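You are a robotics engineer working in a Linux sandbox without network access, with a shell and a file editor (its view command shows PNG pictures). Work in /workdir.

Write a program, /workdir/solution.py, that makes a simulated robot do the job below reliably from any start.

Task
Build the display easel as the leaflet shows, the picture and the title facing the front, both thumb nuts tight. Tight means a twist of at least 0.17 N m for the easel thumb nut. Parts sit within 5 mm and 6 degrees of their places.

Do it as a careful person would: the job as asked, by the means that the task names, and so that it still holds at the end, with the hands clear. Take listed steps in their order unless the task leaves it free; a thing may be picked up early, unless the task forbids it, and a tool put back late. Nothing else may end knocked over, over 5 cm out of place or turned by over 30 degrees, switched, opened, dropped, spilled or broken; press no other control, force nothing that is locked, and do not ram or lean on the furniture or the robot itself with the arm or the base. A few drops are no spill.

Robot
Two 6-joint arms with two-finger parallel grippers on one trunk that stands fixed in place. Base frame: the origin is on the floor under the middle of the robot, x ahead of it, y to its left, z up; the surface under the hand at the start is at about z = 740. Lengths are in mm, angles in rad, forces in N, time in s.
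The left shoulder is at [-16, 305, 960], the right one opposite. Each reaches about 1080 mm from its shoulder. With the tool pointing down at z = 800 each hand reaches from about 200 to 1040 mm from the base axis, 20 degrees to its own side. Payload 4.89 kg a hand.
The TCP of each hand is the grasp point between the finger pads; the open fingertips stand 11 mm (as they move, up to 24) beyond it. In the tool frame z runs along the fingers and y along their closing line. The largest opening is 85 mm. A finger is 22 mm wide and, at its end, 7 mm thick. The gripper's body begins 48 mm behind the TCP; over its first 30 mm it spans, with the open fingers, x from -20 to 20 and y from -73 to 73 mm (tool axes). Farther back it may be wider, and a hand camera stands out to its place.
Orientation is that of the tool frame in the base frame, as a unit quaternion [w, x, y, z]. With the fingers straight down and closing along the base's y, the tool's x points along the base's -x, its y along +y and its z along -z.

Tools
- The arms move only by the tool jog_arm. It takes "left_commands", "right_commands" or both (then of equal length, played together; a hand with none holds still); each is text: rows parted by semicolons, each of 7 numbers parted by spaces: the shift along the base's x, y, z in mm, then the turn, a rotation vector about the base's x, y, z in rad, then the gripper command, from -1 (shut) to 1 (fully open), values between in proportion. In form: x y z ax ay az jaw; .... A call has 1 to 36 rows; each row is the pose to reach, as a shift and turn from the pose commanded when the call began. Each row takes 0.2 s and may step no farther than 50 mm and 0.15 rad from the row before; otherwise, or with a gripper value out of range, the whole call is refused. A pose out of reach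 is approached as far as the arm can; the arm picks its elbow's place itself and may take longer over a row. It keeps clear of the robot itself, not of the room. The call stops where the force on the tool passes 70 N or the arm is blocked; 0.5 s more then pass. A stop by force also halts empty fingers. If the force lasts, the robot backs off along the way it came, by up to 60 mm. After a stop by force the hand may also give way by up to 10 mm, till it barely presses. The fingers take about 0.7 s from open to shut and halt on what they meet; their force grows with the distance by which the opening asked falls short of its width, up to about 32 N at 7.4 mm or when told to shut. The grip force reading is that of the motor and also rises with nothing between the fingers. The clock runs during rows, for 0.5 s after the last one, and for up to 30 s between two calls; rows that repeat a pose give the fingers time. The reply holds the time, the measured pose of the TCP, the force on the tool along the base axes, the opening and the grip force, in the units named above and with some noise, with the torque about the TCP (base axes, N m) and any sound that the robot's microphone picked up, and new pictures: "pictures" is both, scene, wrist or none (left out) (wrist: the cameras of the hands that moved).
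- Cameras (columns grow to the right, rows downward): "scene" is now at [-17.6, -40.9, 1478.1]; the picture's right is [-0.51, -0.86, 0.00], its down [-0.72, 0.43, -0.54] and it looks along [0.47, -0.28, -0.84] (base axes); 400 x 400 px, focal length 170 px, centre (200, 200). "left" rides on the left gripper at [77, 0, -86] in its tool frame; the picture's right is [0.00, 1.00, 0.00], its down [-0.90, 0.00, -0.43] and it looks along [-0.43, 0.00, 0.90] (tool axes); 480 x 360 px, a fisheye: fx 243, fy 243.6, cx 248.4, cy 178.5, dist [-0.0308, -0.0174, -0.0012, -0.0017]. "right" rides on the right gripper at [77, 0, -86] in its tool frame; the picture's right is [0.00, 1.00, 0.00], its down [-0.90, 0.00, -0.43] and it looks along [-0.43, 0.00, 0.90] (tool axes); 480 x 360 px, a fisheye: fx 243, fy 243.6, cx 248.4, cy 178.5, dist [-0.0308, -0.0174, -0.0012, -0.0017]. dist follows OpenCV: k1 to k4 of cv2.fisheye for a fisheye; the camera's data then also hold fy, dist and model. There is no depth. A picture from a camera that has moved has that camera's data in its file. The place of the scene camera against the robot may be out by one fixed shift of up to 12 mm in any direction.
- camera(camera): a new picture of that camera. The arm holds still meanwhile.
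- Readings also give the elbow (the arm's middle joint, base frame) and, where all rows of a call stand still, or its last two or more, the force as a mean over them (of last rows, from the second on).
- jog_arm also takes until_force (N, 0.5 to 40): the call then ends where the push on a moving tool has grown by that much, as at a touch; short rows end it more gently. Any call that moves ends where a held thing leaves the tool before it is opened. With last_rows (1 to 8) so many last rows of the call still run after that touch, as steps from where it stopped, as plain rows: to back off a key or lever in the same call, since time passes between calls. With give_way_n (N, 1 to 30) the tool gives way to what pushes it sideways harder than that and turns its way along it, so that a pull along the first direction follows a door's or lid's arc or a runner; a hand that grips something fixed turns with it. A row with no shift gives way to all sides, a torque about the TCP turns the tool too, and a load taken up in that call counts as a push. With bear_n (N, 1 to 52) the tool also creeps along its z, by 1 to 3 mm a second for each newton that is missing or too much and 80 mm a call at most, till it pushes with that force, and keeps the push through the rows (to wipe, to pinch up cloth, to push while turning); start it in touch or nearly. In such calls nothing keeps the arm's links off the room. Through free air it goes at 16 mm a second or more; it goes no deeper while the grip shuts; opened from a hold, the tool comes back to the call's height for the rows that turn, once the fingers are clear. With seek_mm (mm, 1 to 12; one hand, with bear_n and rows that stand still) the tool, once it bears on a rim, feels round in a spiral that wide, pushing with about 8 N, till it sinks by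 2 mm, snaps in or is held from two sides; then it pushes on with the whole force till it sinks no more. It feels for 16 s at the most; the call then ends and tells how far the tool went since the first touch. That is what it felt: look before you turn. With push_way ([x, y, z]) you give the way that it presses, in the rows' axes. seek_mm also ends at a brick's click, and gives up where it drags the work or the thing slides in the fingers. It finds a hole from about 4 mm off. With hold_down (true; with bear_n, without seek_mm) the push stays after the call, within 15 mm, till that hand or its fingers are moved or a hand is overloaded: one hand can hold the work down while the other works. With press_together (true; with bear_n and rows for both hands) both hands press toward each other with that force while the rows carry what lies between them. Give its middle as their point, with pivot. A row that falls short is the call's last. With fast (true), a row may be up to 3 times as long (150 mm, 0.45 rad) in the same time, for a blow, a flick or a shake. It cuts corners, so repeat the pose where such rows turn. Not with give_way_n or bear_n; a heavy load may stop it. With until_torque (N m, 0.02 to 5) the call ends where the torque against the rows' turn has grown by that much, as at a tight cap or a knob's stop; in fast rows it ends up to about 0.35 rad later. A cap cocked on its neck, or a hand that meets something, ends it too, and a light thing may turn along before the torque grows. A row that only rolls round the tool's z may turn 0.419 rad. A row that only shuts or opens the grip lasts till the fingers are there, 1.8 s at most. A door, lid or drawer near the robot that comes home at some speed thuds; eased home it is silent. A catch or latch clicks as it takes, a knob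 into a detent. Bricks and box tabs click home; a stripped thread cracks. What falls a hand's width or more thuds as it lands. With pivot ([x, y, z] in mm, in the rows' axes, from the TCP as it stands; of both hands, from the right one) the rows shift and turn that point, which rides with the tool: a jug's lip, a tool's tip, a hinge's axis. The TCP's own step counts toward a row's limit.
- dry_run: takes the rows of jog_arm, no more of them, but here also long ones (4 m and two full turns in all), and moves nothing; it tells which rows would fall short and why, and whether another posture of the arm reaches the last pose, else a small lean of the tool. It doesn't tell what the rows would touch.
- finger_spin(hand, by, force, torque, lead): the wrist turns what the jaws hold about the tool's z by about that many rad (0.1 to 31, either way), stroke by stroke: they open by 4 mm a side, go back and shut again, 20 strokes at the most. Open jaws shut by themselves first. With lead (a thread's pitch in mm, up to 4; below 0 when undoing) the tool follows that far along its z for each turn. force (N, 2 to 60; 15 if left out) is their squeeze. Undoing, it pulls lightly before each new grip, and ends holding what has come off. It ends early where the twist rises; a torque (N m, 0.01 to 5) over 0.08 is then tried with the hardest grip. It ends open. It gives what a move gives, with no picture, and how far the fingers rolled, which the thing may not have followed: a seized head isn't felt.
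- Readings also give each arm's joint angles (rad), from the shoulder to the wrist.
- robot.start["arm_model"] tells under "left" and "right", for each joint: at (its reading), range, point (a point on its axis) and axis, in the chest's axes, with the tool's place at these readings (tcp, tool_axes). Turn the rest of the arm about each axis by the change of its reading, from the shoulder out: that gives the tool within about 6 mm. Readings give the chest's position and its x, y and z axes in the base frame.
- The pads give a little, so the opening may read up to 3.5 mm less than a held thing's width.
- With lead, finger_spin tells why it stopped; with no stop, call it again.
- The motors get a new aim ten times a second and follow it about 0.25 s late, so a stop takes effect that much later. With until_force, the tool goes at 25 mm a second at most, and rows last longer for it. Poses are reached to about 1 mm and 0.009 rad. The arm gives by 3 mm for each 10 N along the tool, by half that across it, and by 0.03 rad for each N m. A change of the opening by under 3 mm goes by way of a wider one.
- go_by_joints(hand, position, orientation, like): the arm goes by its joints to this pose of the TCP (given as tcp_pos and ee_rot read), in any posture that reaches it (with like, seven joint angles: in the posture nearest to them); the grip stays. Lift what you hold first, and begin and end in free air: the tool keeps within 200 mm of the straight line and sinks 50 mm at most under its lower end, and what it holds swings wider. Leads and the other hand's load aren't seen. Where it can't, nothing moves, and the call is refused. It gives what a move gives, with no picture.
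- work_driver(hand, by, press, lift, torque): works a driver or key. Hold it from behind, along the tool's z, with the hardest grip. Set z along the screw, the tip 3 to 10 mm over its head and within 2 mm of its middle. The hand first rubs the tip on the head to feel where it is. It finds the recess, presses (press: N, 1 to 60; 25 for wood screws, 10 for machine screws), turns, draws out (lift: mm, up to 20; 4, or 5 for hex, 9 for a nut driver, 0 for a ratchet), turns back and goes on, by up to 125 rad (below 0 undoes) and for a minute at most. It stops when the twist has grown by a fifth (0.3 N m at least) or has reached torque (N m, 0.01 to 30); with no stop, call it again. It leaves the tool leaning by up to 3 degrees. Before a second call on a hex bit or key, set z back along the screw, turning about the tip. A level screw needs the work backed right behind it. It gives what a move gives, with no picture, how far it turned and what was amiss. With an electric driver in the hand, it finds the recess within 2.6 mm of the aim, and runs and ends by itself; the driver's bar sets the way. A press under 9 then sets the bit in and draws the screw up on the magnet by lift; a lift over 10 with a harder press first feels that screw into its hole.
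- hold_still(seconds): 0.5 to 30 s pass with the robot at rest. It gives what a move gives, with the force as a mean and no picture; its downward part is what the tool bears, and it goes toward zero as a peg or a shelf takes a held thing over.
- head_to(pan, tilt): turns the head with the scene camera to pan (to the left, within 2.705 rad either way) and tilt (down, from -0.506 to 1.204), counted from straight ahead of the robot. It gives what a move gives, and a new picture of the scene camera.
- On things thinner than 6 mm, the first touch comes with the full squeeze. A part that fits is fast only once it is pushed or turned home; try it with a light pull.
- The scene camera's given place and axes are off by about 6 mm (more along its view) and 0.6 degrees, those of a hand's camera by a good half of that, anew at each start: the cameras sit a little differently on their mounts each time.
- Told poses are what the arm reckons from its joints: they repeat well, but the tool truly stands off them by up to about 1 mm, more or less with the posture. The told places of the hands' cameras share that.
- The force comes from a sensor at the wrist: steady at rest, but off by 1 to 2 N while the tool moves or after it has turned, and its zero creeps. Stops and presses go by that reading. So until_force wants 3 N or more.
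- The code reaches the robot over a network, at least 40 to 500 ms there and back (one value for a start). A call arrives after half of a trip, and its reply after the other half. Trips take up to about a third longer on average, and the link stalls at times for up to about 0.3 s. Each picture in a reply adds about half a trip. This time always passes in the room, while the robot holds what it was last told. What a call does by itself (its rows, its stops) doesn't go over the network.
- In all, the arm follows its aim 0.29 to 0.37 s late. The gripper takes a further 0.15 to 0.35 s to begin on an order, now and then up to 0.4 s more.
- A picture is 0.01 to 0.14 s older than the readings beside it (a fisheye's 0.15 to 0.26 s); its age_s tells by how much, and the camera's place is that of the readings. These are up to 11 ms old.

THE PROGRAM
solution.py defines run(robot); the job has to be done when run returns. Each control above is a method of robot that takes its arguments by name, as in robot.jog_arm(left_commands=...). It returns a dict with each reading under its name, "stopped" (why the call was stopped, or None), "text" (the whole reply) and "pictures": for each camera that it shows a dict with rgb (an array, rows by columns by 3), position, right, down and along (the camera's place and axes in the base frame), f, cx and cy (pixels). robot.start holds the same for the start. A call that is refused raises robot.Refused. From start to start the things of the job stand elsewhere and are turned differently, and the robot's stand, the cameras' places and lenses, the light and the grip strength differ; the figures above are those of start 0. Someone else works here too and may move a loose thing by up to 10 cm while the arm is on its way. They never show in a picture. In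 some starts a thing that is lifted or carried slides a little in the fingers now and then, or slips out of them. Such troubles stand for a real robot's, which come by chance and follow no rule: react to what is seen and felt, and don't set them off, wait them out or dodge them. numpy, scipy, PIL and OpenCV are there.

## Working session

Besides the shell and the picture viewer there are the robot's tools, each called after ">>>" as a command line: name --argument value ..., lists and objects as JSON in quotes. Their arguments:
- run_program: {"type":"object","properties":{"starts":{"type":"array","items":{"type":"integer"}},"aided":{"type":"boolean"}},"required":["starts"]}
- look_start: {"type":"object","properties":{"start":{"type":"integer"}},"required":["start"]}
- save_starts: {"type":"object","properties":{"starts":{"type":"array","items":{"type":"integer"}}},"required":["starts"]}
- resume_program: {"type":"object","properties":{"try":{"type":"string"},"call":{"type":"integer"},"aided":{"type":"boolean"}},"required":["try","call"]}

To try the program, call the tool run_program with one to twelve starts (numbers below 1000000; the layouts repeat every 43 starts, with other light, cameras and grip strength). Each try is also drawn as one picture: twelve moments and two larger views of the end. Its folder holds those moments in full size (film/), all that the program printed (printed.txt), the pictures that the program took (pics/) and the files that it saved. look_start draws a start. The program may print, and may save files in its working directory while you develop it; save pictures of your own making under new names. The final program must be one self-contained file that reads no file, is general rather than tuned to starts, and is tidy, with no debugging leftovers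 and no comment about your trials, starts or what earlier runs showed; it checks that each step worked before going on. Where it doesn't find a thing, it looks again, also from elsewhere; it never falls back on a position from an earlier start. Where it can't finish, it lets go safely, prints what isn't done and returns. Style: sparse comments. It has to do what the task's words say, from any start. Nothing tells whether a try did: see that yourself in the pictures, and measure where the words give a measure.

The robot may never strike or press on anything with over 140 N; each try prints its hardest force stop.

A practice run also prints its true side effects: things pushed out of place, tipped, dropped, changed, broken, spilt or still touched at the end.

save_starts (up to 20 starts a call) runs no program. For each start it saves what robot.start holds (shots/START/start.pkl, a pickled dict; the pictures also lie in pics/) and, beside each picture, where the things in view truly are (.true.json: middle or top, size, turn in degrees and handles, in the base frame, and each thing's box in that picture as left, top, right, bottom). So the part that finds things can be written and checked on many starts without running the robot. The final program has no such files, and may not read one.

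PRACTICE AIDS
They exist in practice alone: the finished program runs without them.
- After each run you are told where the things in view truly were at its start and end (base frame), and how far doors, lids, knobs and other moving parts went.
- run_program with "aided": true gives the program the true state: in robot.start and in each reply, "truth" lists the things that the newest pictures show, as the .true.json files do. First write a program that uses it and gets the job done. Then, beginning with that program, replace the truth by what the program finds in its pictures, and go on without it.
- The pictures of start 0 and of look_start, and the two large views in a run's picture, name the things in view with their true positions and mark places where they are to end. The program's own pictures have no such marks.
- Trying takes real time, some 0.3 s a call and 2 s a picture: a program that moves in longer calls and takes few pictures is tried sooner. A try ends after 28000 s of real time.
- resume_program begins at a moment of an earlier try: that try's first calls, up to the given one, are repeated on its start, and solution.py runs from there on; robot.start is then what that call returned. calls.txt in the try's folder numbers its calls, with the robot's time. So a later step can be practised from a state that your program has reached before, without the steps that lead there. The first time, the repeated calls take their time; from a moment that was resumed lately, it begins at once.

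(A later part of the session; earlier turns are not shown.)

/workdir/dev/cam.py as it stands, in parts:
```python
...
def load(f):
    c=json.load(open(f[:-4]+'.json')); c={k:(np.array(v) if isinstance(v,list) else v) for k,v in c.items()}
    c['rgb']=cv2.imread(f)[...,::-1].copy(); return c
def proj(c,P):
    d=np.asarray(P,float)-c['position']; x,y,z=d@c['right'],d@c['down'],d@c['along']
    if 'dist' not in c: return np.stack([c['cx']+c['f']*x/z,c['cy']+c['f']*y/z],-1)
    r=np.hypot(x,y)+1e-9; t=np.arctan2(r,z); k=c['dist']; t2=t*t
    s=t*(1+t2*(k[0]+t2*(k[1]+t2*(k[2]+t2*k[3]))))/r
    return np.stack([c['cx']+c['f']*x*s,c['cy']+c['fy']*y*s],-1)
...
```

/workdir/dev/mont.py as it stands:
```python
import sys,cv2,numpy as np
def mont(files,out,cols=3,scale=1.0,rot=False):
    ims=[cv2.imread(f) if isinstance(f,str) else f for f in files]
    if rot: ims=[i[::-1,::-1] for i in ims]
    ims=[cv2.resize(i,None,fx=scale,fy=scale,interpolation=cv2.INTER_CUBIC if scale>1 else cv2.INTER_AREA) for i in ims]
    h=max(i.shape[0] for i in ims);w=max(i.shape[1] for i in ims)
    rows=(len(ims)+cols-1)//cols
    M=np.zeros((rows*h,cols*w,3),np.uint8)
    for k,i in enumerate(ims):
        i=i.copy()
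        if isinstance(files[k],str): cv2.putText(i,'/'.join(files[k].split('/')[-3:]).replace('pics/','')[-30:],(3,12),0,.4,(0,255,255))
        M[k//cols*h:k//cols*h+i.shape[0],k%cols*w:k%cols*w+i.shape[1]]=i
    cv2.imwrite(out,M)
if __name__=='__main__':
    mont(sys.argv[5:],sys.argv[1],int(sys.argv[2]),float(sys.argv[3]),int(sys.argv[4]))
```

View /workdir/tmp/a.png

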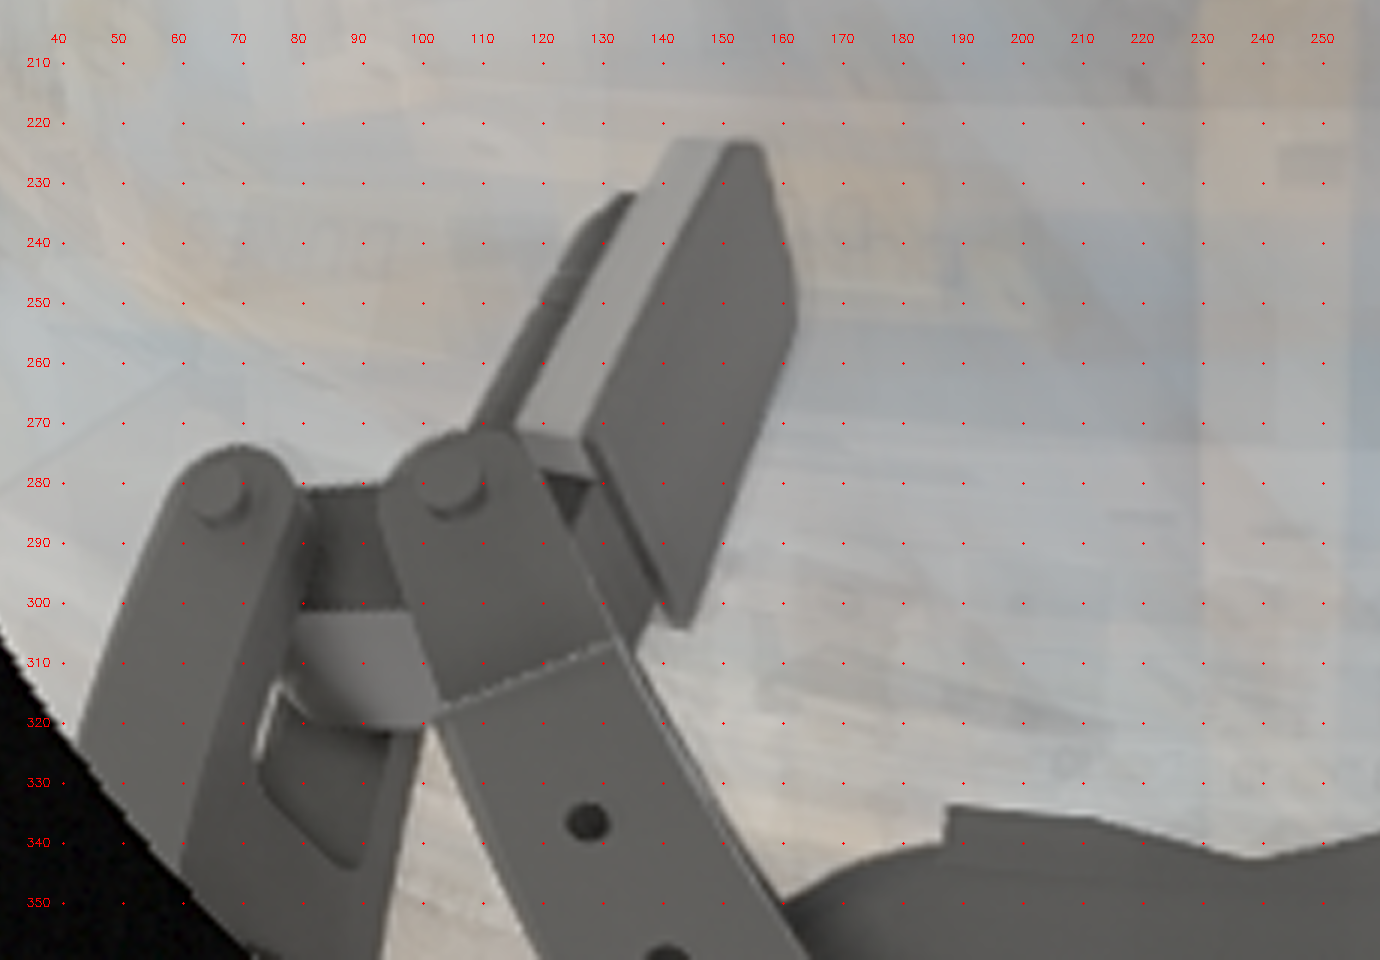

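```bash
mkdir -p /workdir/src && cd /workdir
cat > src/a_geometry.py <<'E'
"""Builds the display easel. Lengths are in mm; poses are 4 x 4 matrices."""
import itertools

import cv2
import numpy as np
from scipy.spatial.transform import Rotation

X, Y, Z = np.eye(3)
DEG = np.pi / 180


class Trouble(Exception):
    """A step did not work this time."""


# ---------------------------------------------------------------- geometry

def norm(v):
    return np.linalg.norm(v, axis=-1)


def unit(v):
    return np.asarray(v, float) / (norm(v)[..., None] + 1e-12)


def wrap(angle, period=2 * np.pi):
    return (angle + period / 2) % period - period / 2


def rotvec(T):
    return Rotation.from_matrix(T[..., :3, :3]).as_rotvec()


def pose(shift=(0, 0, 0), turn=(0, 0, 0)):
    shift, turn = np.broadcast_arrays(np.asarray(shift, float), np.asarray(turn, float))
    T = np.zeros(shift.shape[:-1] + (4, 4))
    T[..., :3, :3] = Rotation.from_rotvec(turn.copy()).as_matrix()
    T[..., :3, 3] = shift
    T[..., 3, 3] = 1
    return T


def turned(turn):
    return pose(turn=turn)


def frame(origin, x, z):
    z = unit(z)
    y = unit(np.cross(z, x))
    return np.vstack([np.column_stack([np.cross(y, z), y, z, origin]), [0, 0, 0, 1]])


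def about(point, turn):
    return pose(point, turn) @ pose(-np.asarray(point, float))


def raised(T, height):
    return pose(height * Z) @ T


def put(T, points):
    points = np.asarray(points, float)
    shift = T[..., :3, 3] if T.ndim == 2 or points.ndim == 1 else T[..., None, :3, 3]
    return points @ np.swapaxes(T[..., :3, :3], -1, -2) + shift


def heading(T, axis=0):
    return np.arctan2(T[1, axis], T[0, axis])


def blend(A, B, shares):
    shares = np.asarray(shares, float)[:, None]
    T = turned(shares * rotvec(B @ inv(A))) @ A
    T[:, :3, 3] = A[:3, 3] + shares * (B[:3, 3] - A[:3, 3])
    return T


def apart(A, B):
    return norm(A[:3, 3] - B[:3, 3]), norm(rotvec(A @ inv(B)))


inv = np.linalg.inv

E
cat > src/b_shapes.py <<'E'

# ---------------------------------------------------------------- the kit

def rectangle(length, width, x=0.0, y=0.0):
    return np.array([[1, -1], [1, 1], [-1, 1], [-1, -1]]) * [length / 2, width / 2] + [x, y]


def circle(diameter, x=0.0, sides=32):
    a = np.arange(sides) * 2 * np.pi / sides
    return np.column_stack([np.cos(a), np.sin(a)]) * diameter / 2 / np.cos(np.pi / sides) + [x, 0]


class Shape:
    """A part's edges, as samples to be matched in pictures, and the boxes that it fills."""

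    def __init__(self, name, spacing):
        self.name, self.spacing = name, spacing
        self.samples = np.zeros((0, 16))
        self.boxes = []

    def edge(self, a, b, face1, face2, width1=99, width2=99, smooth=False):
        a, b = np.array(a, float), np.array(b, float)
        length = norm(b - a)
        trim = min(0.25 * length, 0.6 * self.spacing)
        count = max(1, round((length - 2 * trim) / self.spacing))
        along = trim + (np.arange(count) + 0.5) / count * (length - 2 * trim)
        rest = np.r_[unit(b - a), unit(face1), unit(face2), width1, width2, smooth, length / count]
        rows = np.column_stack([a + along[:, None] * unit(b - a), np.tile(rest, (count, 1))])
        self.samples = np.vstack([self.samples, rows])
        return self

    def prism(self, outline, low, high, place=np.eye(4), ends=(True, True)):
        ring = np.column_stack([outline, np.zeros(len(outline))])
        sides = np.roll(ring, -1, 0) - ring
        faces, up = unit(np.cross(sides, Z)) @ place[:3, :3].T, place[:3, 2]
        foot, top = put(place, ring + low * Z), put(place, ring + high * Z)
        smooth = len(ring) > 8
        widths = np.full(len(ring), 99.0) if smooth else norm(sides)
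        for i in range(len(ring)):
            j = (i + 1) % len(ring)
            across = np.ptp(top @ faces[i])
            self.edge(foot[i], top[i], faces[i - 1], faces[i], widths[i - 1], widths[i], smooth)
            if ends[0]:
                self.edge(foot[i], foot[j], -up, faces[i], across, high - low)
            if ends[1]:
                self.edge(top[i], top[j], up, faces[i], across, high - low)
        corners = np.vstack([foot, top])
        return self.box(corners.min(0), corners.max(0))

    def hole(self, outline, level, place=np.eye(4), side=1):
        rim = put(place, np.column_stack([outline, np.full(len(outline), level)]))
        face, across = side * place[:3, 2], np.ptp(outline, axis=0).min()
        for a, b in zip(rim, np.roll(rim, -1, 0)):
            self.edge(a, b, face, face, across, across)
        return self

    def box(self, low, high):
        self.boxes.append((np.array(low, float), np.array(high, float)))
        self.low = np.min([b[0] for b in self.boxes], 0)
        self.high = np.max([b[1] for b in self.boxes], 0)
        self.middle = (self.low + self.high) / 2
        self.corners = np.array([c for b in self.boxes for c in itertools.product(*zip(*b))])
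        return self


# Each part's frame is as it sits in the easel: origin at its foot, x to the right, y to the back.
SPAN, POST_Y, RECESS_Y = 88.0, 10.0, -36.0
SOCKET_DEPTH, RECESS_DEPTH, GROOVE_DEPTH = 24.0, 4.0, 8.0
SLOT, SHOULDER, STUD_TIP = 52.0, 211.0, 237.0
FROM_FRONT, FROM_SIDE = frame((0, 0, 0), X, -Y), frame((0, 0, 0), Y, X)

PLINTH = Shape("plinth", 2.5).prism(rectangle(230, 110), 0, 30).hole(rectangle(66, 20, 0, RECESS_Y), 30)
LEDGE = Shape("ledge", 2.5).prism(rectangle(216, 44), 0, 16).hole(rectangle(142, 18), 16)
CLAMP = Shape("clamp bar", 2.5).prism(rectangle(208, 30), 0, 16)
RAIL = Shape("head rail", 2.5).prism(rectangle(208, 24), 0, 12)
for _x in (-SPAN, SPAN):
    PLINTH.hole(rectangle(16.6, 16.6, _x, POST_Y), 30)
    for _bar, _rim in ((LEDGE, rectangle(17.6, 17.6, _x)), (CLAMP, rectangle(17.6, 17.6, _x)),
                       (RAIL, circle(8, _x, 16))):
        _bar.hole(_rim, _bar.high[2]).hole(_rim, 0, side=-1)

POST = Shape("post", 2.0).prism(rectangle(16, 16), 2.5, SHOULDER - 2.5)
POST.prism(circle(5, sides=24), SHOULDER, STUD_TIP, ends=(False, True))
for _side in (1, -1):
    POST.hole(rectangle(6.6, 10.6, 0, SLOT), 8 * _side, FROM_FRONT, _side)

PEG = Shape("peg", 1.2).prism(rectangle(20, 18, 0, -9), 0, 10)
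PEG.prism(np.array([[3, 0], [3, 24], [1.5, 28], [-1.5, 28], [-3, 24], [-3, 0]]), 0, 10)
PICTURE = Shape("picture", 3.0).prism(rectangle(140, 16), 0, 100)
WASHER = Shape("washer", 1.5).prism(circle(22), 0, 6).hole(circle(6.6, sides=16), 6)
NUT = Shape("thumb nut", 1.5).prism(circle(24.5), 0, 14).hole(circle(6, sides=16), 14)
TITLE = Shape("title block", 1.5).prism(
    np.array([[9, 0], [9, 20], [3, 20], [-9, 5], [-9, 0]]), -32, 32, FROM_SIDE)
STAND = Shape("picture block", 3.0).prism(rectangle(100, 50), 0, 18)
TABLE = Shape("table", 8.0).hole(rectangle(780, 600), 0).box((-390, -300, -40), (390, 300, 0))

E
cat > src/c_vision.py <<'E'

# ---------------------------------------------------------------- seeing

MOUNT = frame((76.9, 0, -85.6), Y, (-0.4301, 0, 0.9028))
BLUE = np.array([0.43, 0.57, 0.70])
# Shadows only scale the table's colour, so steps along it count less than steps across it.
CHANNELS = frame((0, 0, 0), X, BLUE)[:3, :3] * [1.6, 1.6, 0.6]


def tip_reach(opening):
    """How far the fingertips stand beyond the TCP."""
    return np.sqrt(57.5 ** 2 - (opening / 2 - 5.6) ** 2) - 33


class Body:
    """A shape at a pose: in the base frame or, while it is held, in the tool frame."""

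    def __init__(self, shape, T, held=False):
        self.shape, self.T, self.held = shape, T, held
        self.match = self.seen = 0.0

    def place(self, view):
        return view.tool @ self.T if self.held else self.T

    @property
    def middle(self):
        return put(self.T, self.shape.middle)


class Camera:
    def __init__(self, mount):
        self.told = self.mount = mount
        self.gain = np.ones(3)


class View:
    """One picture, with the tool pose and the opening that it was taken at."""

    def __init__(self, data, camera, opening=None):
        self.data, self.camera, self.opening = data, camera, opening
        self.tool = frame(data["position"], data["right"], data["along"]) @ inv(camera.told)
        self.height, self.width = data["rgb"].shape[:2]
        self._slopes = self._gaps = self._clear = None

    @property
    def eye(self):
        return self.tool @ self.camera.mount

    @property
    def colours(self):
        return (self.data["rgb"] * self.camera.gain).astype(np.float32)

    def project(self, points):
        eye, d = self.eye, self.data
        x, y, z = np.moveaxis((points - eye[:3, 3]) @ eye[:3, :3], -1, 0)
        if d.get("model") == "fisheye":
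            r = np.sqrt(x * x + y * y) + 1e-9
            t = np.minimum(np.arctan2(r, z), 1.45)
            k, t2 = d["dist"], t * t
            scale = t * (1 + t2 * (k[0] + t2 * (k[1] + t2 * (k[2] + t2 * k[3])))) / r
        else:
            scale = 1 / np.maximum(z, 1.0)
        return np.stack([d["cx"] + d["f"] * x * scale, d["cy"] + d.get("fy", d["f"]) * y * scale], -1)

    def pixels(self, uv):
        return (np.clip(uv[..., 1] + 0.5, 0, self.height - 1).astype(np.intp),
                np.clip(uv[..., 0] + 0.5, 0, self.width - 1).astype(np.intp))

    @property
    def clear(self):
        """The pixels that show neither the rim of the lens nor the gripper."""
        if self._clear is None:
            mask = np.zeros((self.height, self.width), np.uint8)
            mask[3:-3, 3:-3] = 1
            if self.data.get("model") == "fisheye":
                rows, columns = np.indices(mask.shape)
                mask[np.hypot(columns - self.data["cx"], rows - self.data["cy"]) > self.data["f"]] = 0
            if self.opening is not None:
                for solid in gripper_solids(self.opening):
                    between = solid[:, None] + (solid - solid[:, None]) * np.array([0, .25, .5])[:, None, None, None]
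                    uv = self.project(put(self.tool, between.reshape(-1, 3)))
                    cv2.fillConvexPoly(mask, cv2.convexHull(np.round(uv).astype(np.int32)), 0)
                mask = cv2.erode(mask, np.ones((5, 5), np.uint8))
            self._clear = mask > 0
        return self._clear

    @property
    def slopes(self):
        if self._slopes is None:
            image = cv2.GaussianBlur(self.colours @ CHANNELS.astype(np.float32), (0, 0), 0.7)
            light = cv2.blur(cv2.blur(image[..., 2], (41, 41)), (41, 41))[..., None] + 40
            self._slopes = [cv2.Sobel(image, -1, i, 1 - i, scale=1 / 8) / light for i in (1, 0)]
            strength = np.sqrt(sum((s * s).sum(2) for s in self._slopes))
            self.faint = max(0.012, 3.2 * np.percentile(strength[self.clear], 30))
        return self._slopes

    @property
    def gaps(self):
        """For each of eight directions, the distance to the nearest edge that faces that way."""
        if self._gaps is None:
            gx, gy = self.slopes
            xx, yy, xy = (gx * gx).sum(2), (gy * gy).sum(2), (gx * gy).sum(2)
            angle, size = 0.5 * np.arctan2(2 * xy, xx - yy), np.minimum(np.sqrt(xx + yy) / self.faint, 300) * 100
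            edges = cv2.Canny((size * np.cos(angle)).astype(np.int16), (size * np.sin(angle)).astype(np.int16),
                              100, 160, L2gradient=True) > 0
            facing = [edges & (abs(wrap(angle - k * np.pi / 8, np.pi)) < 0.42) for k in range(8)]
            self._gaps = np.array([cv2.distanceTransform((~f).astype(np.uint8), cv2.DIST_L2, 3) for f in facing])
        return self._gaps


def gripper_solids(opening):
    """Corner points of the convex pieces of the gripper that its camera sees."""
    def slab(half, *outline):
        return np.array([(x, y, z) for x in (-half, half) for y, z in outline])

    y, z = opening / 2, tip_reach(opening)
    knee = 0.8 * (1 - opening / 85.2)
    ky, kz = 30.6 + 31.5 * np.cos(knee) + 3.8 * np.sin(knee), -83.5 + 31.5 * np.sin(knee) - 3.8 * np.cos(knee)
    half = [slab(11.3, (y - 0.3, z), (y + 8, z), (y + 8, z - 38), (y - 0.3, z - 38)),
            slab(8, (y + 7, z - 5), (y + 12.5, z - 7), (y + 14, z - 45), (y + 2, z - 45)),
            slab(15, (y + 2, z - 39), (y + 32, z - 39), (y + 32, z - 52), (y + 2, z - 52)),
            slab(19, (y + 2, z - 41), (y + 13, z - 41), (y + 13, z - 49), (19, -81), (7, -74)),
            slab(14, (y + 20, z - 41), (y + 32, z - 45), (ky + 6, kz - 2), (ky - 6, kz))]
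    palm = [slab(20, (-40, -70), (40, -70), (-40, -80), (40, -80)),
            slab(38, (-22, -69), (22, -69), (-22, -80), (22, -80))]
    return half + [s * [1, -1, 1] for s in half] + palm


def hidden(points, eye, bodies, view, margin):
    """Which points lie in or behind one of the bodies."""
    out = np.zeros(len(points), bool)
    for body in bodies:
        back = inv(body.place(view))
        start = put(back, eye)
        ray = put(back, points) - start + 1e-9
        for low, high in body.shape.boxes:
            a, b = (low - margin - start) / ray, (high + margin - start) / ray
            enter, leave = np.minimum(a, b).max(1), np.maximum(a, b).min(1)
            out |= (enter < leave) & (enter < 1) & (leave > 0)
    return out


class Outline:
    """The edge samples of one body that one view should show."""

    def __init__(self, body, view, others=(), focus=None):
        self.body, self.view = body, view
        s, T, eye = body.shape.samples, body.place(view), view.eye[:3, 3]
        sight = put(inv(T), eye) - s[:, :3]
        far = norm(sight)
        facing = np.stack([(sight * s[:, 6:9]).sum(1), (sight * s[:, 9:12]).sum(1)], 1) / far[:, None]
        crease = (facing > 0).all(1)
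        breadth = np.where(facing > 0, facing * s[:, 12:14] * view.data["f"] / far[:, None], 99).min(1)
        smooth = s[:, 14] > 0
        keep = (facing > 0).any(1) & ~(crease & (smooth | (breadth < 3.5)))
        if focus is not None:
            keep &= focus(s[:, :3])
        points = put(T, s[:, :3])
        keep &= view.clear[view.pixels(view.project(points))]
        keep[keep] = ~(hidden(points[keep], eye, [body] * (len(body.shape.boxes) > 1), view, -0.9)
                       | hidden(points[keep], eye, [b for b in others if b is not body], view, 1.2))
        self.points, self.tangents = s[keep, :3], s[keep, 3:6]
        self.trace()
        blurred = ~smooth & (breadth > 0.7) & (breadth < 3.5)
        self.weights = np.minimum(1, s[keep, 15] * self.scale / 3) * np.where(blurred[keep], 0.3, 1)

    def trace(self):
        T = self.body.place(self.view)
        self.world = put(T, self.points)
        probes = self.view.project(self.world + 0.01 * np.array([0 * X, X, Y, Z])[:, None])
        self.uv, slope = probes[0], (probes[1:] - probes[0]) / 0.01
        along = np.einsum("kni,nk->ni", slope, self.tangents @ T[:3, :3].T)
        self.scale = norm(along)
        self.along = unit(along)
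        self.normal = self.along[:, ::-1] * [-1, 1]
        self.gradient = np.einsum("kni,ni->nk", slope, self.normal)

    def find_edges(self, reach):
        offsets = np.arange(-reach - 1, reach + 1.1, 0.5)
        uv = (self.uv[:, None] + offsets[:, None] * self.normal[:, None]).astype(np.float32)
        gx, gy = (cv2.remap(s, uv[..., 0], uv[..., 1], cv2.INTER_CUBIC) for s in self.view.slopes)
        across = norm(gx * self.normal[:, :1, None] + gy * self.normal[:, 1:, None])
        askew = norm(gx * self.along[:, :1, None] + gy * self.along[:, 1:, None])[:, 1:-1]
        before, here, after = across[:, :-2], across[:, 1:-1], across[:, 2:]
        peak = (here >= before) & (here > after) & (here > self.view.faint) & (askew < 0.7 * here)
        merit = peak * np.minimum(here, 0.15) ** 0.6 * np.exp(-1.2 * (offsets[1:-1] / reach) ** 2)
        at = np.arange(len(uv)), merit.argmax(1)
        bend = np.minimum(before[at] - 2 * here[at] + after[at], -1e-9)
        offset = offsets[1:-1][at[1]] + np.clip(0.25 * (before[at] - after[at]) / bend, -0.5, 0.5)
        self.edges = self.uv + offset[:, None] * self.normal
        self.sharp = peak[at] * np.minimum(1, here[at] / (3 * self.view.faint))

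    def misses(self):
        return ((self.edges - self.uv) * self.normal).sum(1)

    def lever(self, T):
        """How the samples move across their edges with a small shift and turn of the frame T."""
        return np.hstack([self.gradient @ T[:3, :3], np.cross(self.world - T[:3, 3], self.gradient) @ T[:3, :3]])


def nudge(step):
    return pose(step[..., :3], step[..., 3:])


def fit(body, views, slack, others=(), focus=None, pivot=np.eye(4), reaches=(5, 3, 2, 2)):
    """Moves the body till its edges lie on those in the views.

    slack is how far its pose may be out, as shifts and turns of the pivot, a frame on the body.
    """
    start, step = body.T, np.zeros(6)
    stiffness = np.diag(1 / (np.asarray(slack, float) ** 2 + 1e-12))
    body.match = body.seen = 0.0
    for reach in reaches:
        outlines = [o for o in (Outline(body, v, others, focus) for v in views) if len(o.points)]
        if not outlines:
            return body
        for o in outlines:
            o.find_edges(reach)
        for _ in range(2):
            H, g = stiffness.copy(), -stiffness @ step
            for o in outlines:
                miss, J = o.misses(), o.lever(body.place(o.view) @ pivot)
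                w = o.weights * o.sharp / (1 + (miss / (0.3 * reach)) ** 2) ** 1.5
                H, g = H + J.T @ (J * w[:, None]), g + J.T @ (w * miss)
            step = step + np.linalg.solve(H, g)
            body.T = start @ pivot @ nudge(step) @ inv(pivot)
            for o in outlines:
                o.trace()
    body.seen = sum(o.weights.sum() for o in outlines)
    body.match = sum(o.weights[(o.sharp > 0) & (abs(o.misses()) < 1)].sum() for o in outlines) / (body.seen + 1e-9)
    body.doubt = np.sqrt(np.diag(inv(H)))
    return body


def search(body, views, spans, slack, others=(), focus=None, pivot=np.eye(4), tries=3):
    """Like fit, for a pose that may be far out. spans: {axis 0 to 5 of the pivot: (how far, step)}."""
    grid = np.array(list(itertools.product(*[np.arange(-round(far / by), round(far / by) + 1)
                                             for far, by in spans.values()])))
    steps = np.zeros((len(grid), 6))
    steps[:, list(spans)] = grid * [by for _, by in spans.values()]
    changes, score = pivot @ nudge(steps) @ inv(pivot), np.zeros(len(grid))
    for o in (Outline(body, v, others, focus) for v in views):
        every = slice(None, None, 1 + len(o.points) // 160)
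        at = o.view.pixels(o.view.project(put(body.place(o.view) @ changes, o.points[every])))
        way = np.round(np.arctan2(o.normal[every, 1], o.normal[every, 0]) / (np.pi / 8)).astype(int) % 8
        near = np.where(o.view.clear[at], 1 / (1 + (np.minimum(o.view.gaps[(way,) + at], 99) / 2) ** 2), 0.3)
        score += near @ o.weights[every] * every.step
    best = None
    for _ in range(tries):
        k = score.argmax()
        score[abs(grid - grid[k]).max(1) <= 1] = -1
        trial = Body(body.shape, body.T @ changes[k], body.held)
        fit(trial, views, slack, [b for b in others if b is not body], focus, pivot, (3, 2, 2))
        if best is None or trial.match > best.match:
            best = trial
    vars(body).update(vars(best))
    return body

E
cat > dev/lib.py <<'E'
import glob,sys,pickle,os
sys.path.insert(0,'/workdir/dev')
for _f in sorted(glob.glob('/workdir/src/[a-y]_*.py')): exec(compile(open(_f).read(),_f,'exec'))
from mont import mont
np.set_printoptions(suppress=True,precision=2,linewidth=160)
NAMES={'weighted easel plinth':PLINTH,'easel post':POST,'tusk peg':PEG,'thick washer':WASHER,'wide picture ledge':LEDGE,'display picture':PICTURE,'clamp bar':CLAMP,'head rail':RAIL,'sloped title block':TITLE,'easel thumb nut':NUT,'grooved picture block':STAND}
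def draw(view,bodies,k=3,others=(),crop=None,mask=False):
    im=(255*(view.data['rgb'][...,::-1]/255.)**.75).astype(np.uint8)
    if mask: im[~view.clear,0]=160
    im=cv2.resize(im,None,fx=k,fy=k,interpolation=cv2.INTER_CUBIC);U=[]
    for b in bodies:
        o=Outline(b,view,list(others)+list(bodies))
        for u in o.uv:
            x,y=((u+.5)*k).astype(int); im[y:y+(2 if k>2 else 1),x:x+(2 if k>2 else 1)]=(0,255,0)
        U.append(o.uv)
    if crop and len(U[0]):
        c=np.clip((U[0].mean(0)*k).astype(int),crop,[im.shape[1]-crop,im.shape[0]-crop]); im=im[c[1]-crop:c[1]+crop,c[0]-crop:c[0]+crop]
    return im
def start(s): return pickle.load(open(f'/workdir/shots/{s}/start.pkl','rb'))
def backproject(view,uv):
    d=view.data;x=(uv[0]-d['cx'])/d['f'];y=(uv[1]-d['cy'])/d['fy'];r=np.hypot(x,y);t=r;k=d['dist']
    for _ in range(20): t=r/(1+k[0]*t**2+k[1]*t**4+k[2]*t**6+k[3]*t**8)
    return view.eye[:3,:3]@np.array([x/r*np.sin(t),y/r*np.sin(t),np.cos(t)])
def tcp(r,h):
    q=r[h+'_ee_rot'];return pose(r[h+'_tcp_pos'],Rotation.from_quat(q[1:]+q[:1]).as_rotvec())
E
cat > dev/ba.py <<'E'
from lib import *
def truth_bodies(T):
    B=[]
    for t in T:
        s=NAMES.get(t['name'])
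        if s is None: continue
        R=turned(Z*t['yaw']*DEG)
        if s is POST: R=R@turned(-X*np.pi/2)
        B.append(Body(s,pose(t['centre'])@R@pose(-s.middle)))
    return B
def ba(bodies,views,cam,reaches,vslack=0,others=(),verbose=True):
    nb=len(bodies);n=6+1+3*nb+6*len(views)
    acc=np.zeros(n)
    for reach in reaches:
        O=[(i,j,Outline(b,v,list(bodies)+list(others))) for i,b in enumerate(bodies) for j,v in enumerate(views)]
        O=[x for x in O if len(x[2].points)]
        for i,j,o in O:o.find_edges(reach)
        for it in range(2):
            P=np.r_[[1e-2]*3,[1e2]*3,1e-2,[1e-3,1e-3,1]*nb,([1/(vslack**2+1e-9)]*3+[1/((vslack/500)**2+1e-14)]*3)*len(views)]
            H=np.diag(P);g=np.zeros(n);g[7+3*nb:]=-(P*acc)[7+3*nb:];R=[];W=[]
            for i,j,o in O:
                m=o.misses();w=o.weights*o.sharp/(1+(m/(.3*reach))**2)**1.5
                J=np.hstack([-o.lever(o.view.eye),o.gradient[:,2:],o.lever(pose(o.body.middle))[:,[0,1,5]],-o.lever(pose(o.view.tool[:3,3]))])
                ix=np.r_[0:7,7+3*i:10+3*i,7+3*nb+6*j:13+3*nb+6*j]
                H[np.ix_(ix,ix)]+=J.T@(J*w[:,None]);g[ix]+=J.T@(w*m);R.append(m);W.append(o.weights*o.sharp)
            d=np.linalg.solve(H,g);acc+=d
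            cam.mount=cam.mount@nudge(d[:6])
            for i,b in enumerate(bodies): b.T=pose([d[7+3*i],d[8+3*i],d[6]])@about(b.middle,Z*d[9+3*i])@b.T
            for j,v in enumerate(views): e=d[7+3*nb+6*j:13+3*nb+6*j];v.tool=pose(e[:3])@about(v.tool[:3,3],e[3:])@v.tool
            for i,j,o in O:o.trace()
        for v in views: v._clear=None
        R=np.concatenate(R);W=np.concatenate(W)
    D=inv(MOUNT)@cam.mount
    if verbose: print('mad %.3f in1 %.3f'%(np.median(abs(R[W>.5])),W[abs(R)<1].sum()/W.sum()),'mount',cam.mount[:3,3],rotvec(D)/DEG,'dz %.2f'%bodies[0].T[2,3])
    return O,acc[7+3*nb:].reshape(-1,6)
if __name__=='__main__':
  T,out=pickle.load(open('/workdir/runs/006_start17/survey.pkl','rb'))
  for mode in('tcp','cam'):
    cam=Camera(MOUNT);cam.mount=pose([2.5,2.5,0])@MOUNT
    V=[View(r['pictures']['right'],cam,85.2) for t,r in out if not r['stopped'] and 'reach' not in r['text']]
    if mode=='tcp':
        for v,r in zip(V,[r for t,r in out if not r['stopped'] and 'reach' not in r['text']]): v.tool[:3,3]=r['right_tcp_pos']
    B=[b for b in truth_bodies(T) if b.shape in(PLINTH,POST,RAIL,NUT,WASHER)]
    ba(B,V,cam,(14,10,8,6,4,3,2,2))
  O,e=ba(B,V,cam,(2,2,2),.3);print(e[:,:3].std(0),e[:,3:].std(0)/DEG)
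  pickle.dump((cam.mount,[v.tool for v in V],[b.T for b in B]),open('/workdir/tmp/ba17.pkl','wb'))
  mont([draw(V[k],B,2,mask=True) for k in(1,3,6,28)],'/workdir/tmp/a.png',2,.9)
E
cd dev && time python3 ba.py
```

```text
mad 0.291 in1 0.873 mount [ 78.01   2.64 -82.22] [-0.1   0.42 -0.11] dz 739.47
mad 0.300 in1 0.868 mount [ 78.04   2.51 -81.62] [-0.08  0.43 -0.14] dz 739.34
mad 0.207 in1 0.890 mount [ 78.06   2.61 -81.9 ] [-0.11  0.38 -0.14] dz 739.47
[0.18 0.25 0.26] [0.02 0.01 0.01]
real	0m9.590s
user	0m9.199s
sys	0m0.291s
```

View /workdir/tmp/a.png

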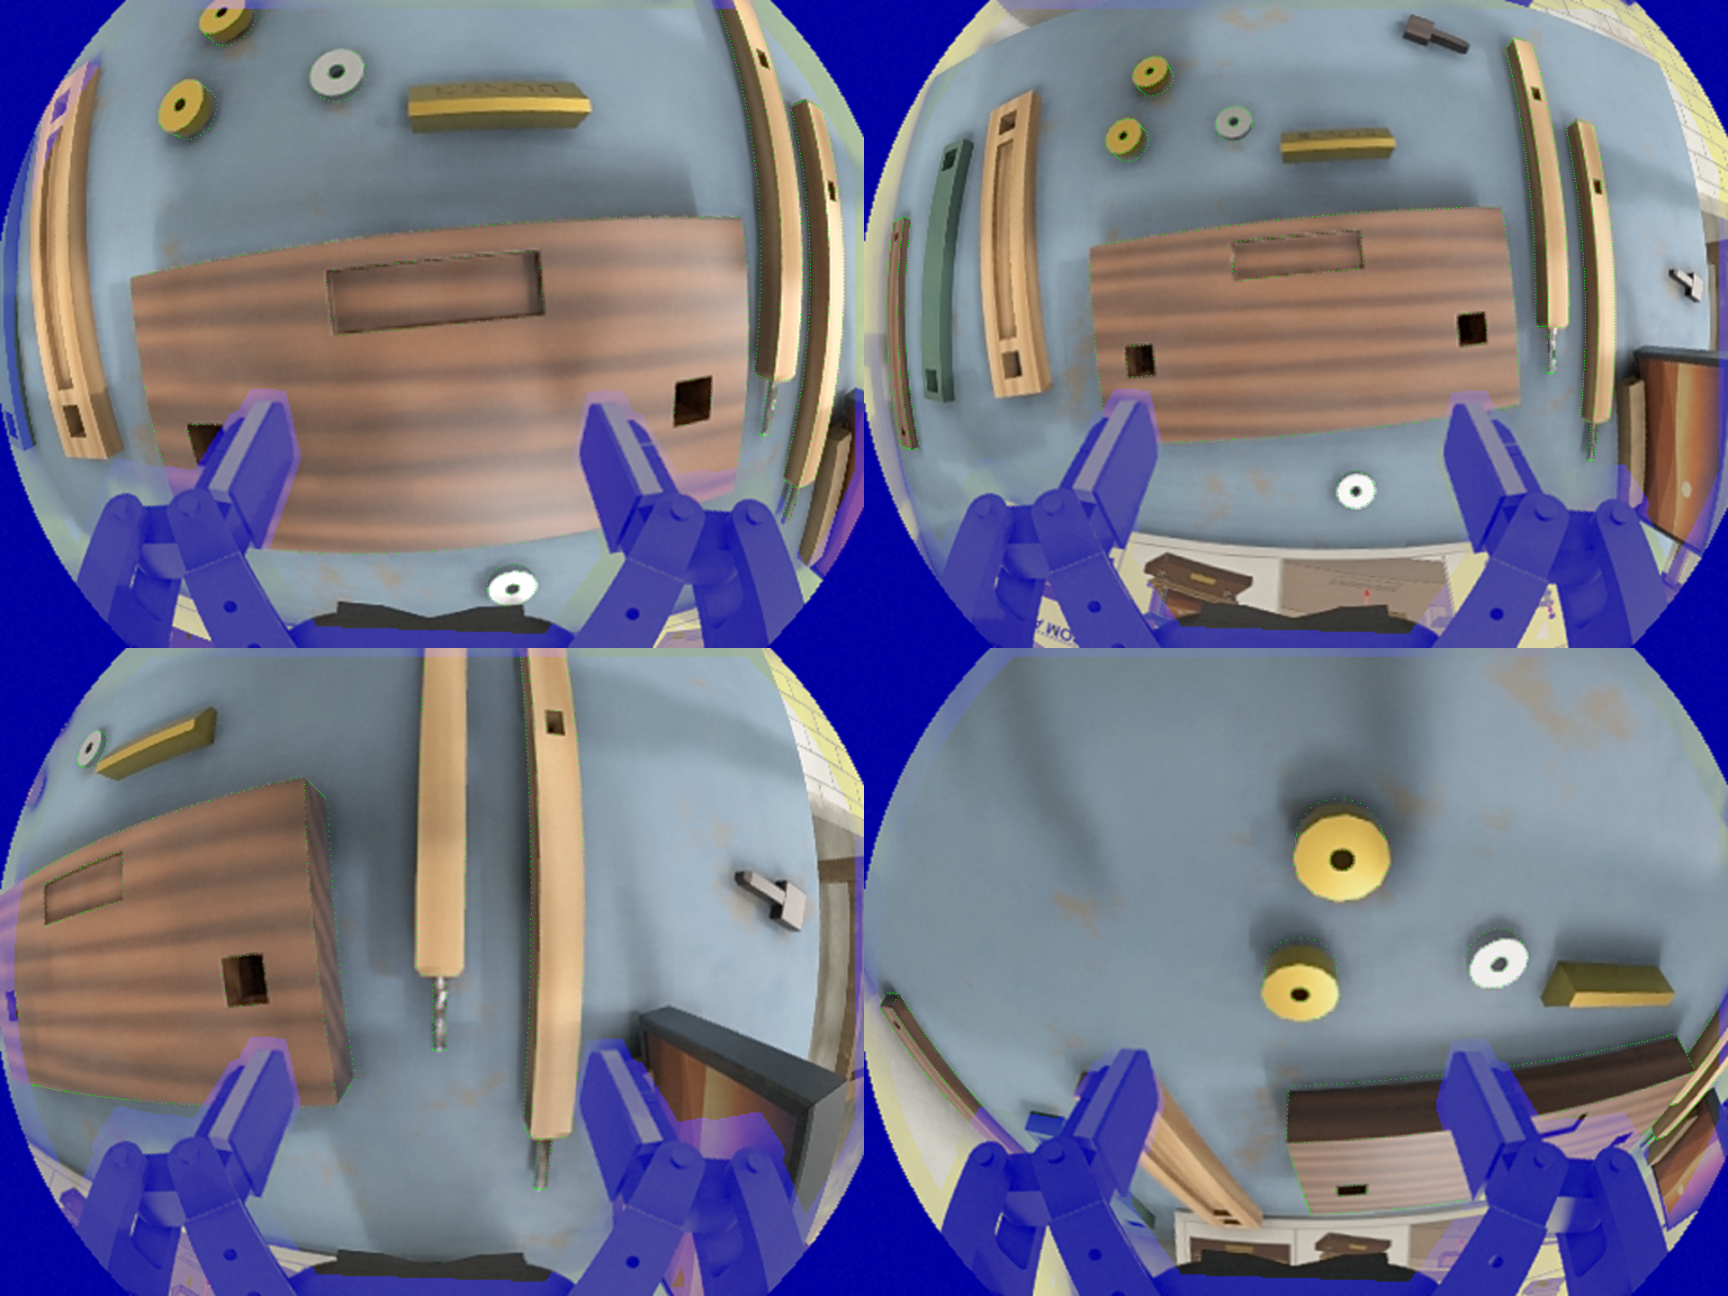

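```bash
cd /workdir/dev && cat > grip.py <<'E'
from lib import *
from scipy.optimize import least_squares
mount,tools,BT=pickle.load(open('/workdir/tmp/ba17.pkl','rb'))
cam=Camera(MOUNT);cam.mount=mount
v=View(start(17)['pictures']['right'],cam);v.tool=np.eye(4)
S=[((143.5,222.6),(154,222.9),0,11),((157.3,227),(161.5,243),1,-42.6),((160.5,259),(145.5,302),1,-42.6),((124,241),(109,268),0,7),((137,311),(158,347),0,13),((103,323),(118,357),0,18),((57,283),(47,310),0,13),((190,333.9),(211,336),0,30),((215,336.7),(236,342.2),0,30),((81,280.8),(92,280),0,7)]
E=[]
for a,b,ax,val in S:
    P=[]
    for uv in(a,b):
        d=backproject(v,uv);o=mount[:3,3];P.append(o+d*(val-o[ax])/d[ax])
    E.append(P)
E=np.array(E);print(E.reshape(-1,6))
def mk(E):
    s=Shape('g',1.0);ids=[]
    for k,(a,b) in enumerate(E):
        for m in(1,-1):
            n=len(s.samples);A,B=a*[1,m,1],b*[1,m,1];s.edge(A,B,X,-X)
            ids+=[(k,m,norm(p-A)/norm(B-A)) for p in s.samples[n:,:3]]
    return s,np.array(ids)
G,ids=mk(E)
items=[]
for s in range(46):
  for h in('left','right'):
    v=View(start(s)['pictures'][h],Camera(MOUNT));v.tool=np.eye(4)
    b=Body(G,np.eye(4),True);search(b,[v],{0:(6,1),1:(6,1),2:(10.5,1.5)},[5,5,5,.005,.005,.005],pivot=MOUNT)
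    items.append((s,h,v,b))
print('match',np.sort([b.match for *_,b in items])[:10])
for it in range(8):
    G,ids=mk(E);n=len(E)*6;N=n+6*len(items);H=np.zeros((N,N));g=np.zeros(N);H[range(n),range(n)]+=1;res=[]
    for j,(s,h,v,b) in enumerate(items):
        b.shape=G;o=Outline(b,v);o.find_edges(2);m=o.misses();w=o.weights*o.sharp/(1+(m/.5)**2)**1.5*4;res.append(m[o.sharp>.5])
        ix=[np.argmin(norm(G.samples[:,:3]-p)) for p in o.points];k,mi,f=ids[ix].T;k=k.astype(int)
        gl=(o.gradient@b.T[:3,:3]);gl[:,1]*=mi
        J=np.zeros((len(m),n+6))
        for i in range(len(m)): J[i,k[i]*6:k[i]*6+6]=np.r_[gl[i]*(1-f[i]),gl[i]*f[i]]
        J[:,n:]=o.lever(MOUNT)
        I=np.r_[0:n,n+6*j:n+6*j+6];H[np.ix_(I,I)]+=J.T@(J*w[:,None]);g[I]+=J.T@(w*m)
        D=inv(MOUNT)@b.T@(mount if (s,h)==(17,'right') else MOUNT);e=np.r_[D[:3,3],rotvec(D)]
        P=1/np.array([.2,.2,.2,.0005,.0005,.0005] if (s,h)==(17,'right') else [2,2,3,.004,.004,.004])**2
        if (s,h)!=(17,'right'): P[3:5]*=1
        I=I[n:];H[I,I]+=P;g[I]-=P*e
    d=np.linalg.solve(H,g);E+=d[:n].reshape(-1,2,3)
    for j,(s,h,v,b) in enumerate(items): b.T=MOUNT@nudge(d[n+6*j:n+6*j+6])@inv(MOUNT)@b.T
    print(np.median(abs(np.concatenate(res))),end=' ')
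print();print(E.reshape(-1,6))
A=[]
for s,h,v,b in items:
    D=inv(MOUNT)@inv(b.T)@MOUNT;A.append(np.r_[D[:3,3],rotvec(D)/DEG])
    if (s,h)==(17,'right'): D=inv(MOUNT)@mount;print(A[-1],np.r_[D[:3,3],rotvec(D)/DEG])
A=np.array(A);print(A.mean(0),A.std(0),abs(A).max(0));print(np.sort(norm(A[:,:3]))[::8],np.sort(norm(A[:,3:]))[::8])
pickle.dump(E,open('/workdir/tmp/gripE.pkl','wb'))
E
time python3 grip.py
```

```text
[[ 11.   -48.14   7.82  11.   -42.43   8.11]
 [  6.32 -42.6   11.05  -4.48 -42.6   11.2 ]
 [-10.18 -42.6    4.64 -10.66 -42.6  -24.24]
 [  7.   -56.12  -2.85   7.   -56.03 -21.76]
 [ 13.   -32.45 -43.97  13.   -22.41 -55.88]
 [ 18.   -39.56 -54.54  18.   -31.13 -64.6 ]
 [ 13.   -72.67 -42.07  13.   -70.28 -57.06]
 [ 30.    -9.45 -57.96  30.    -4.88 -58.02]
 [ 30.    -4.02 -58.13  30.     0.42 -59.33]
 [  7.   -66.76 -32.67   7.   -61.3  -30.58]]
match [0.68 0.69 0.7  0.7  0.71 0.72 0.73 0.73 0.74 0.74]
0.24360301683898822 0.14981742949421012 0.1376171959851398 0.13682846503804902 0.13378276388346577 0.13227775121895344 0.13151420511087308 0.1306490951753502 
[[ 11.98 -47.97   7.04  11.27 -42.32   7.73]
 [  6.26 -41.06   7.86  -4.54 -41.13   8.01]
 [ -7.42 -41.09   4.58  -8.1  -41.38 -24.3 ]
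 [  9.12 -54.4   -2.84   9.13 -54.42 -21.76]
 [ 14.29 -32.85 -44.34  14.21 -22.73 -56.19]
 [ 18.22 -39.64 -54.6   17.88 -31.16 -64.62]
 [ 13.35 -72.34 -42.08  12.9  -70.84 -57.2 ]
 [ 29.81  -9.5  -58.33  30.71  -5.01 -58.79]
 [ 30.65  -4.24 -59.06  31.29   0.12 -60.52]
 [  8.77 -66.16 -34.24   8.82 -60.62 -32.35]]
[ 2.46 -2.52  2.92 -0.09  0.38 -0.14] [ 2.61 -2.64  2.84 -0.11  0.38 -0.14]
[ 0.46 -0.08  0.09 -0.01  0.12  0.03] [1.8  2.19 4.12 0.23 0.2  0.19] [ 5.59  5.79 10.15  0.66  0.7   0.56]
[0.49 1.62 2.32 3.14 3.79 4.2  4.73 5.09 5.69 6.09 7.01 8.79] [0.07 0.17 0.2  0.24 0.27 0.32 0.36 0.37 0.42 0.47 0.53 0.59]
real	0m12.338s
user	0m11.233s
sys	0m1.236s
```

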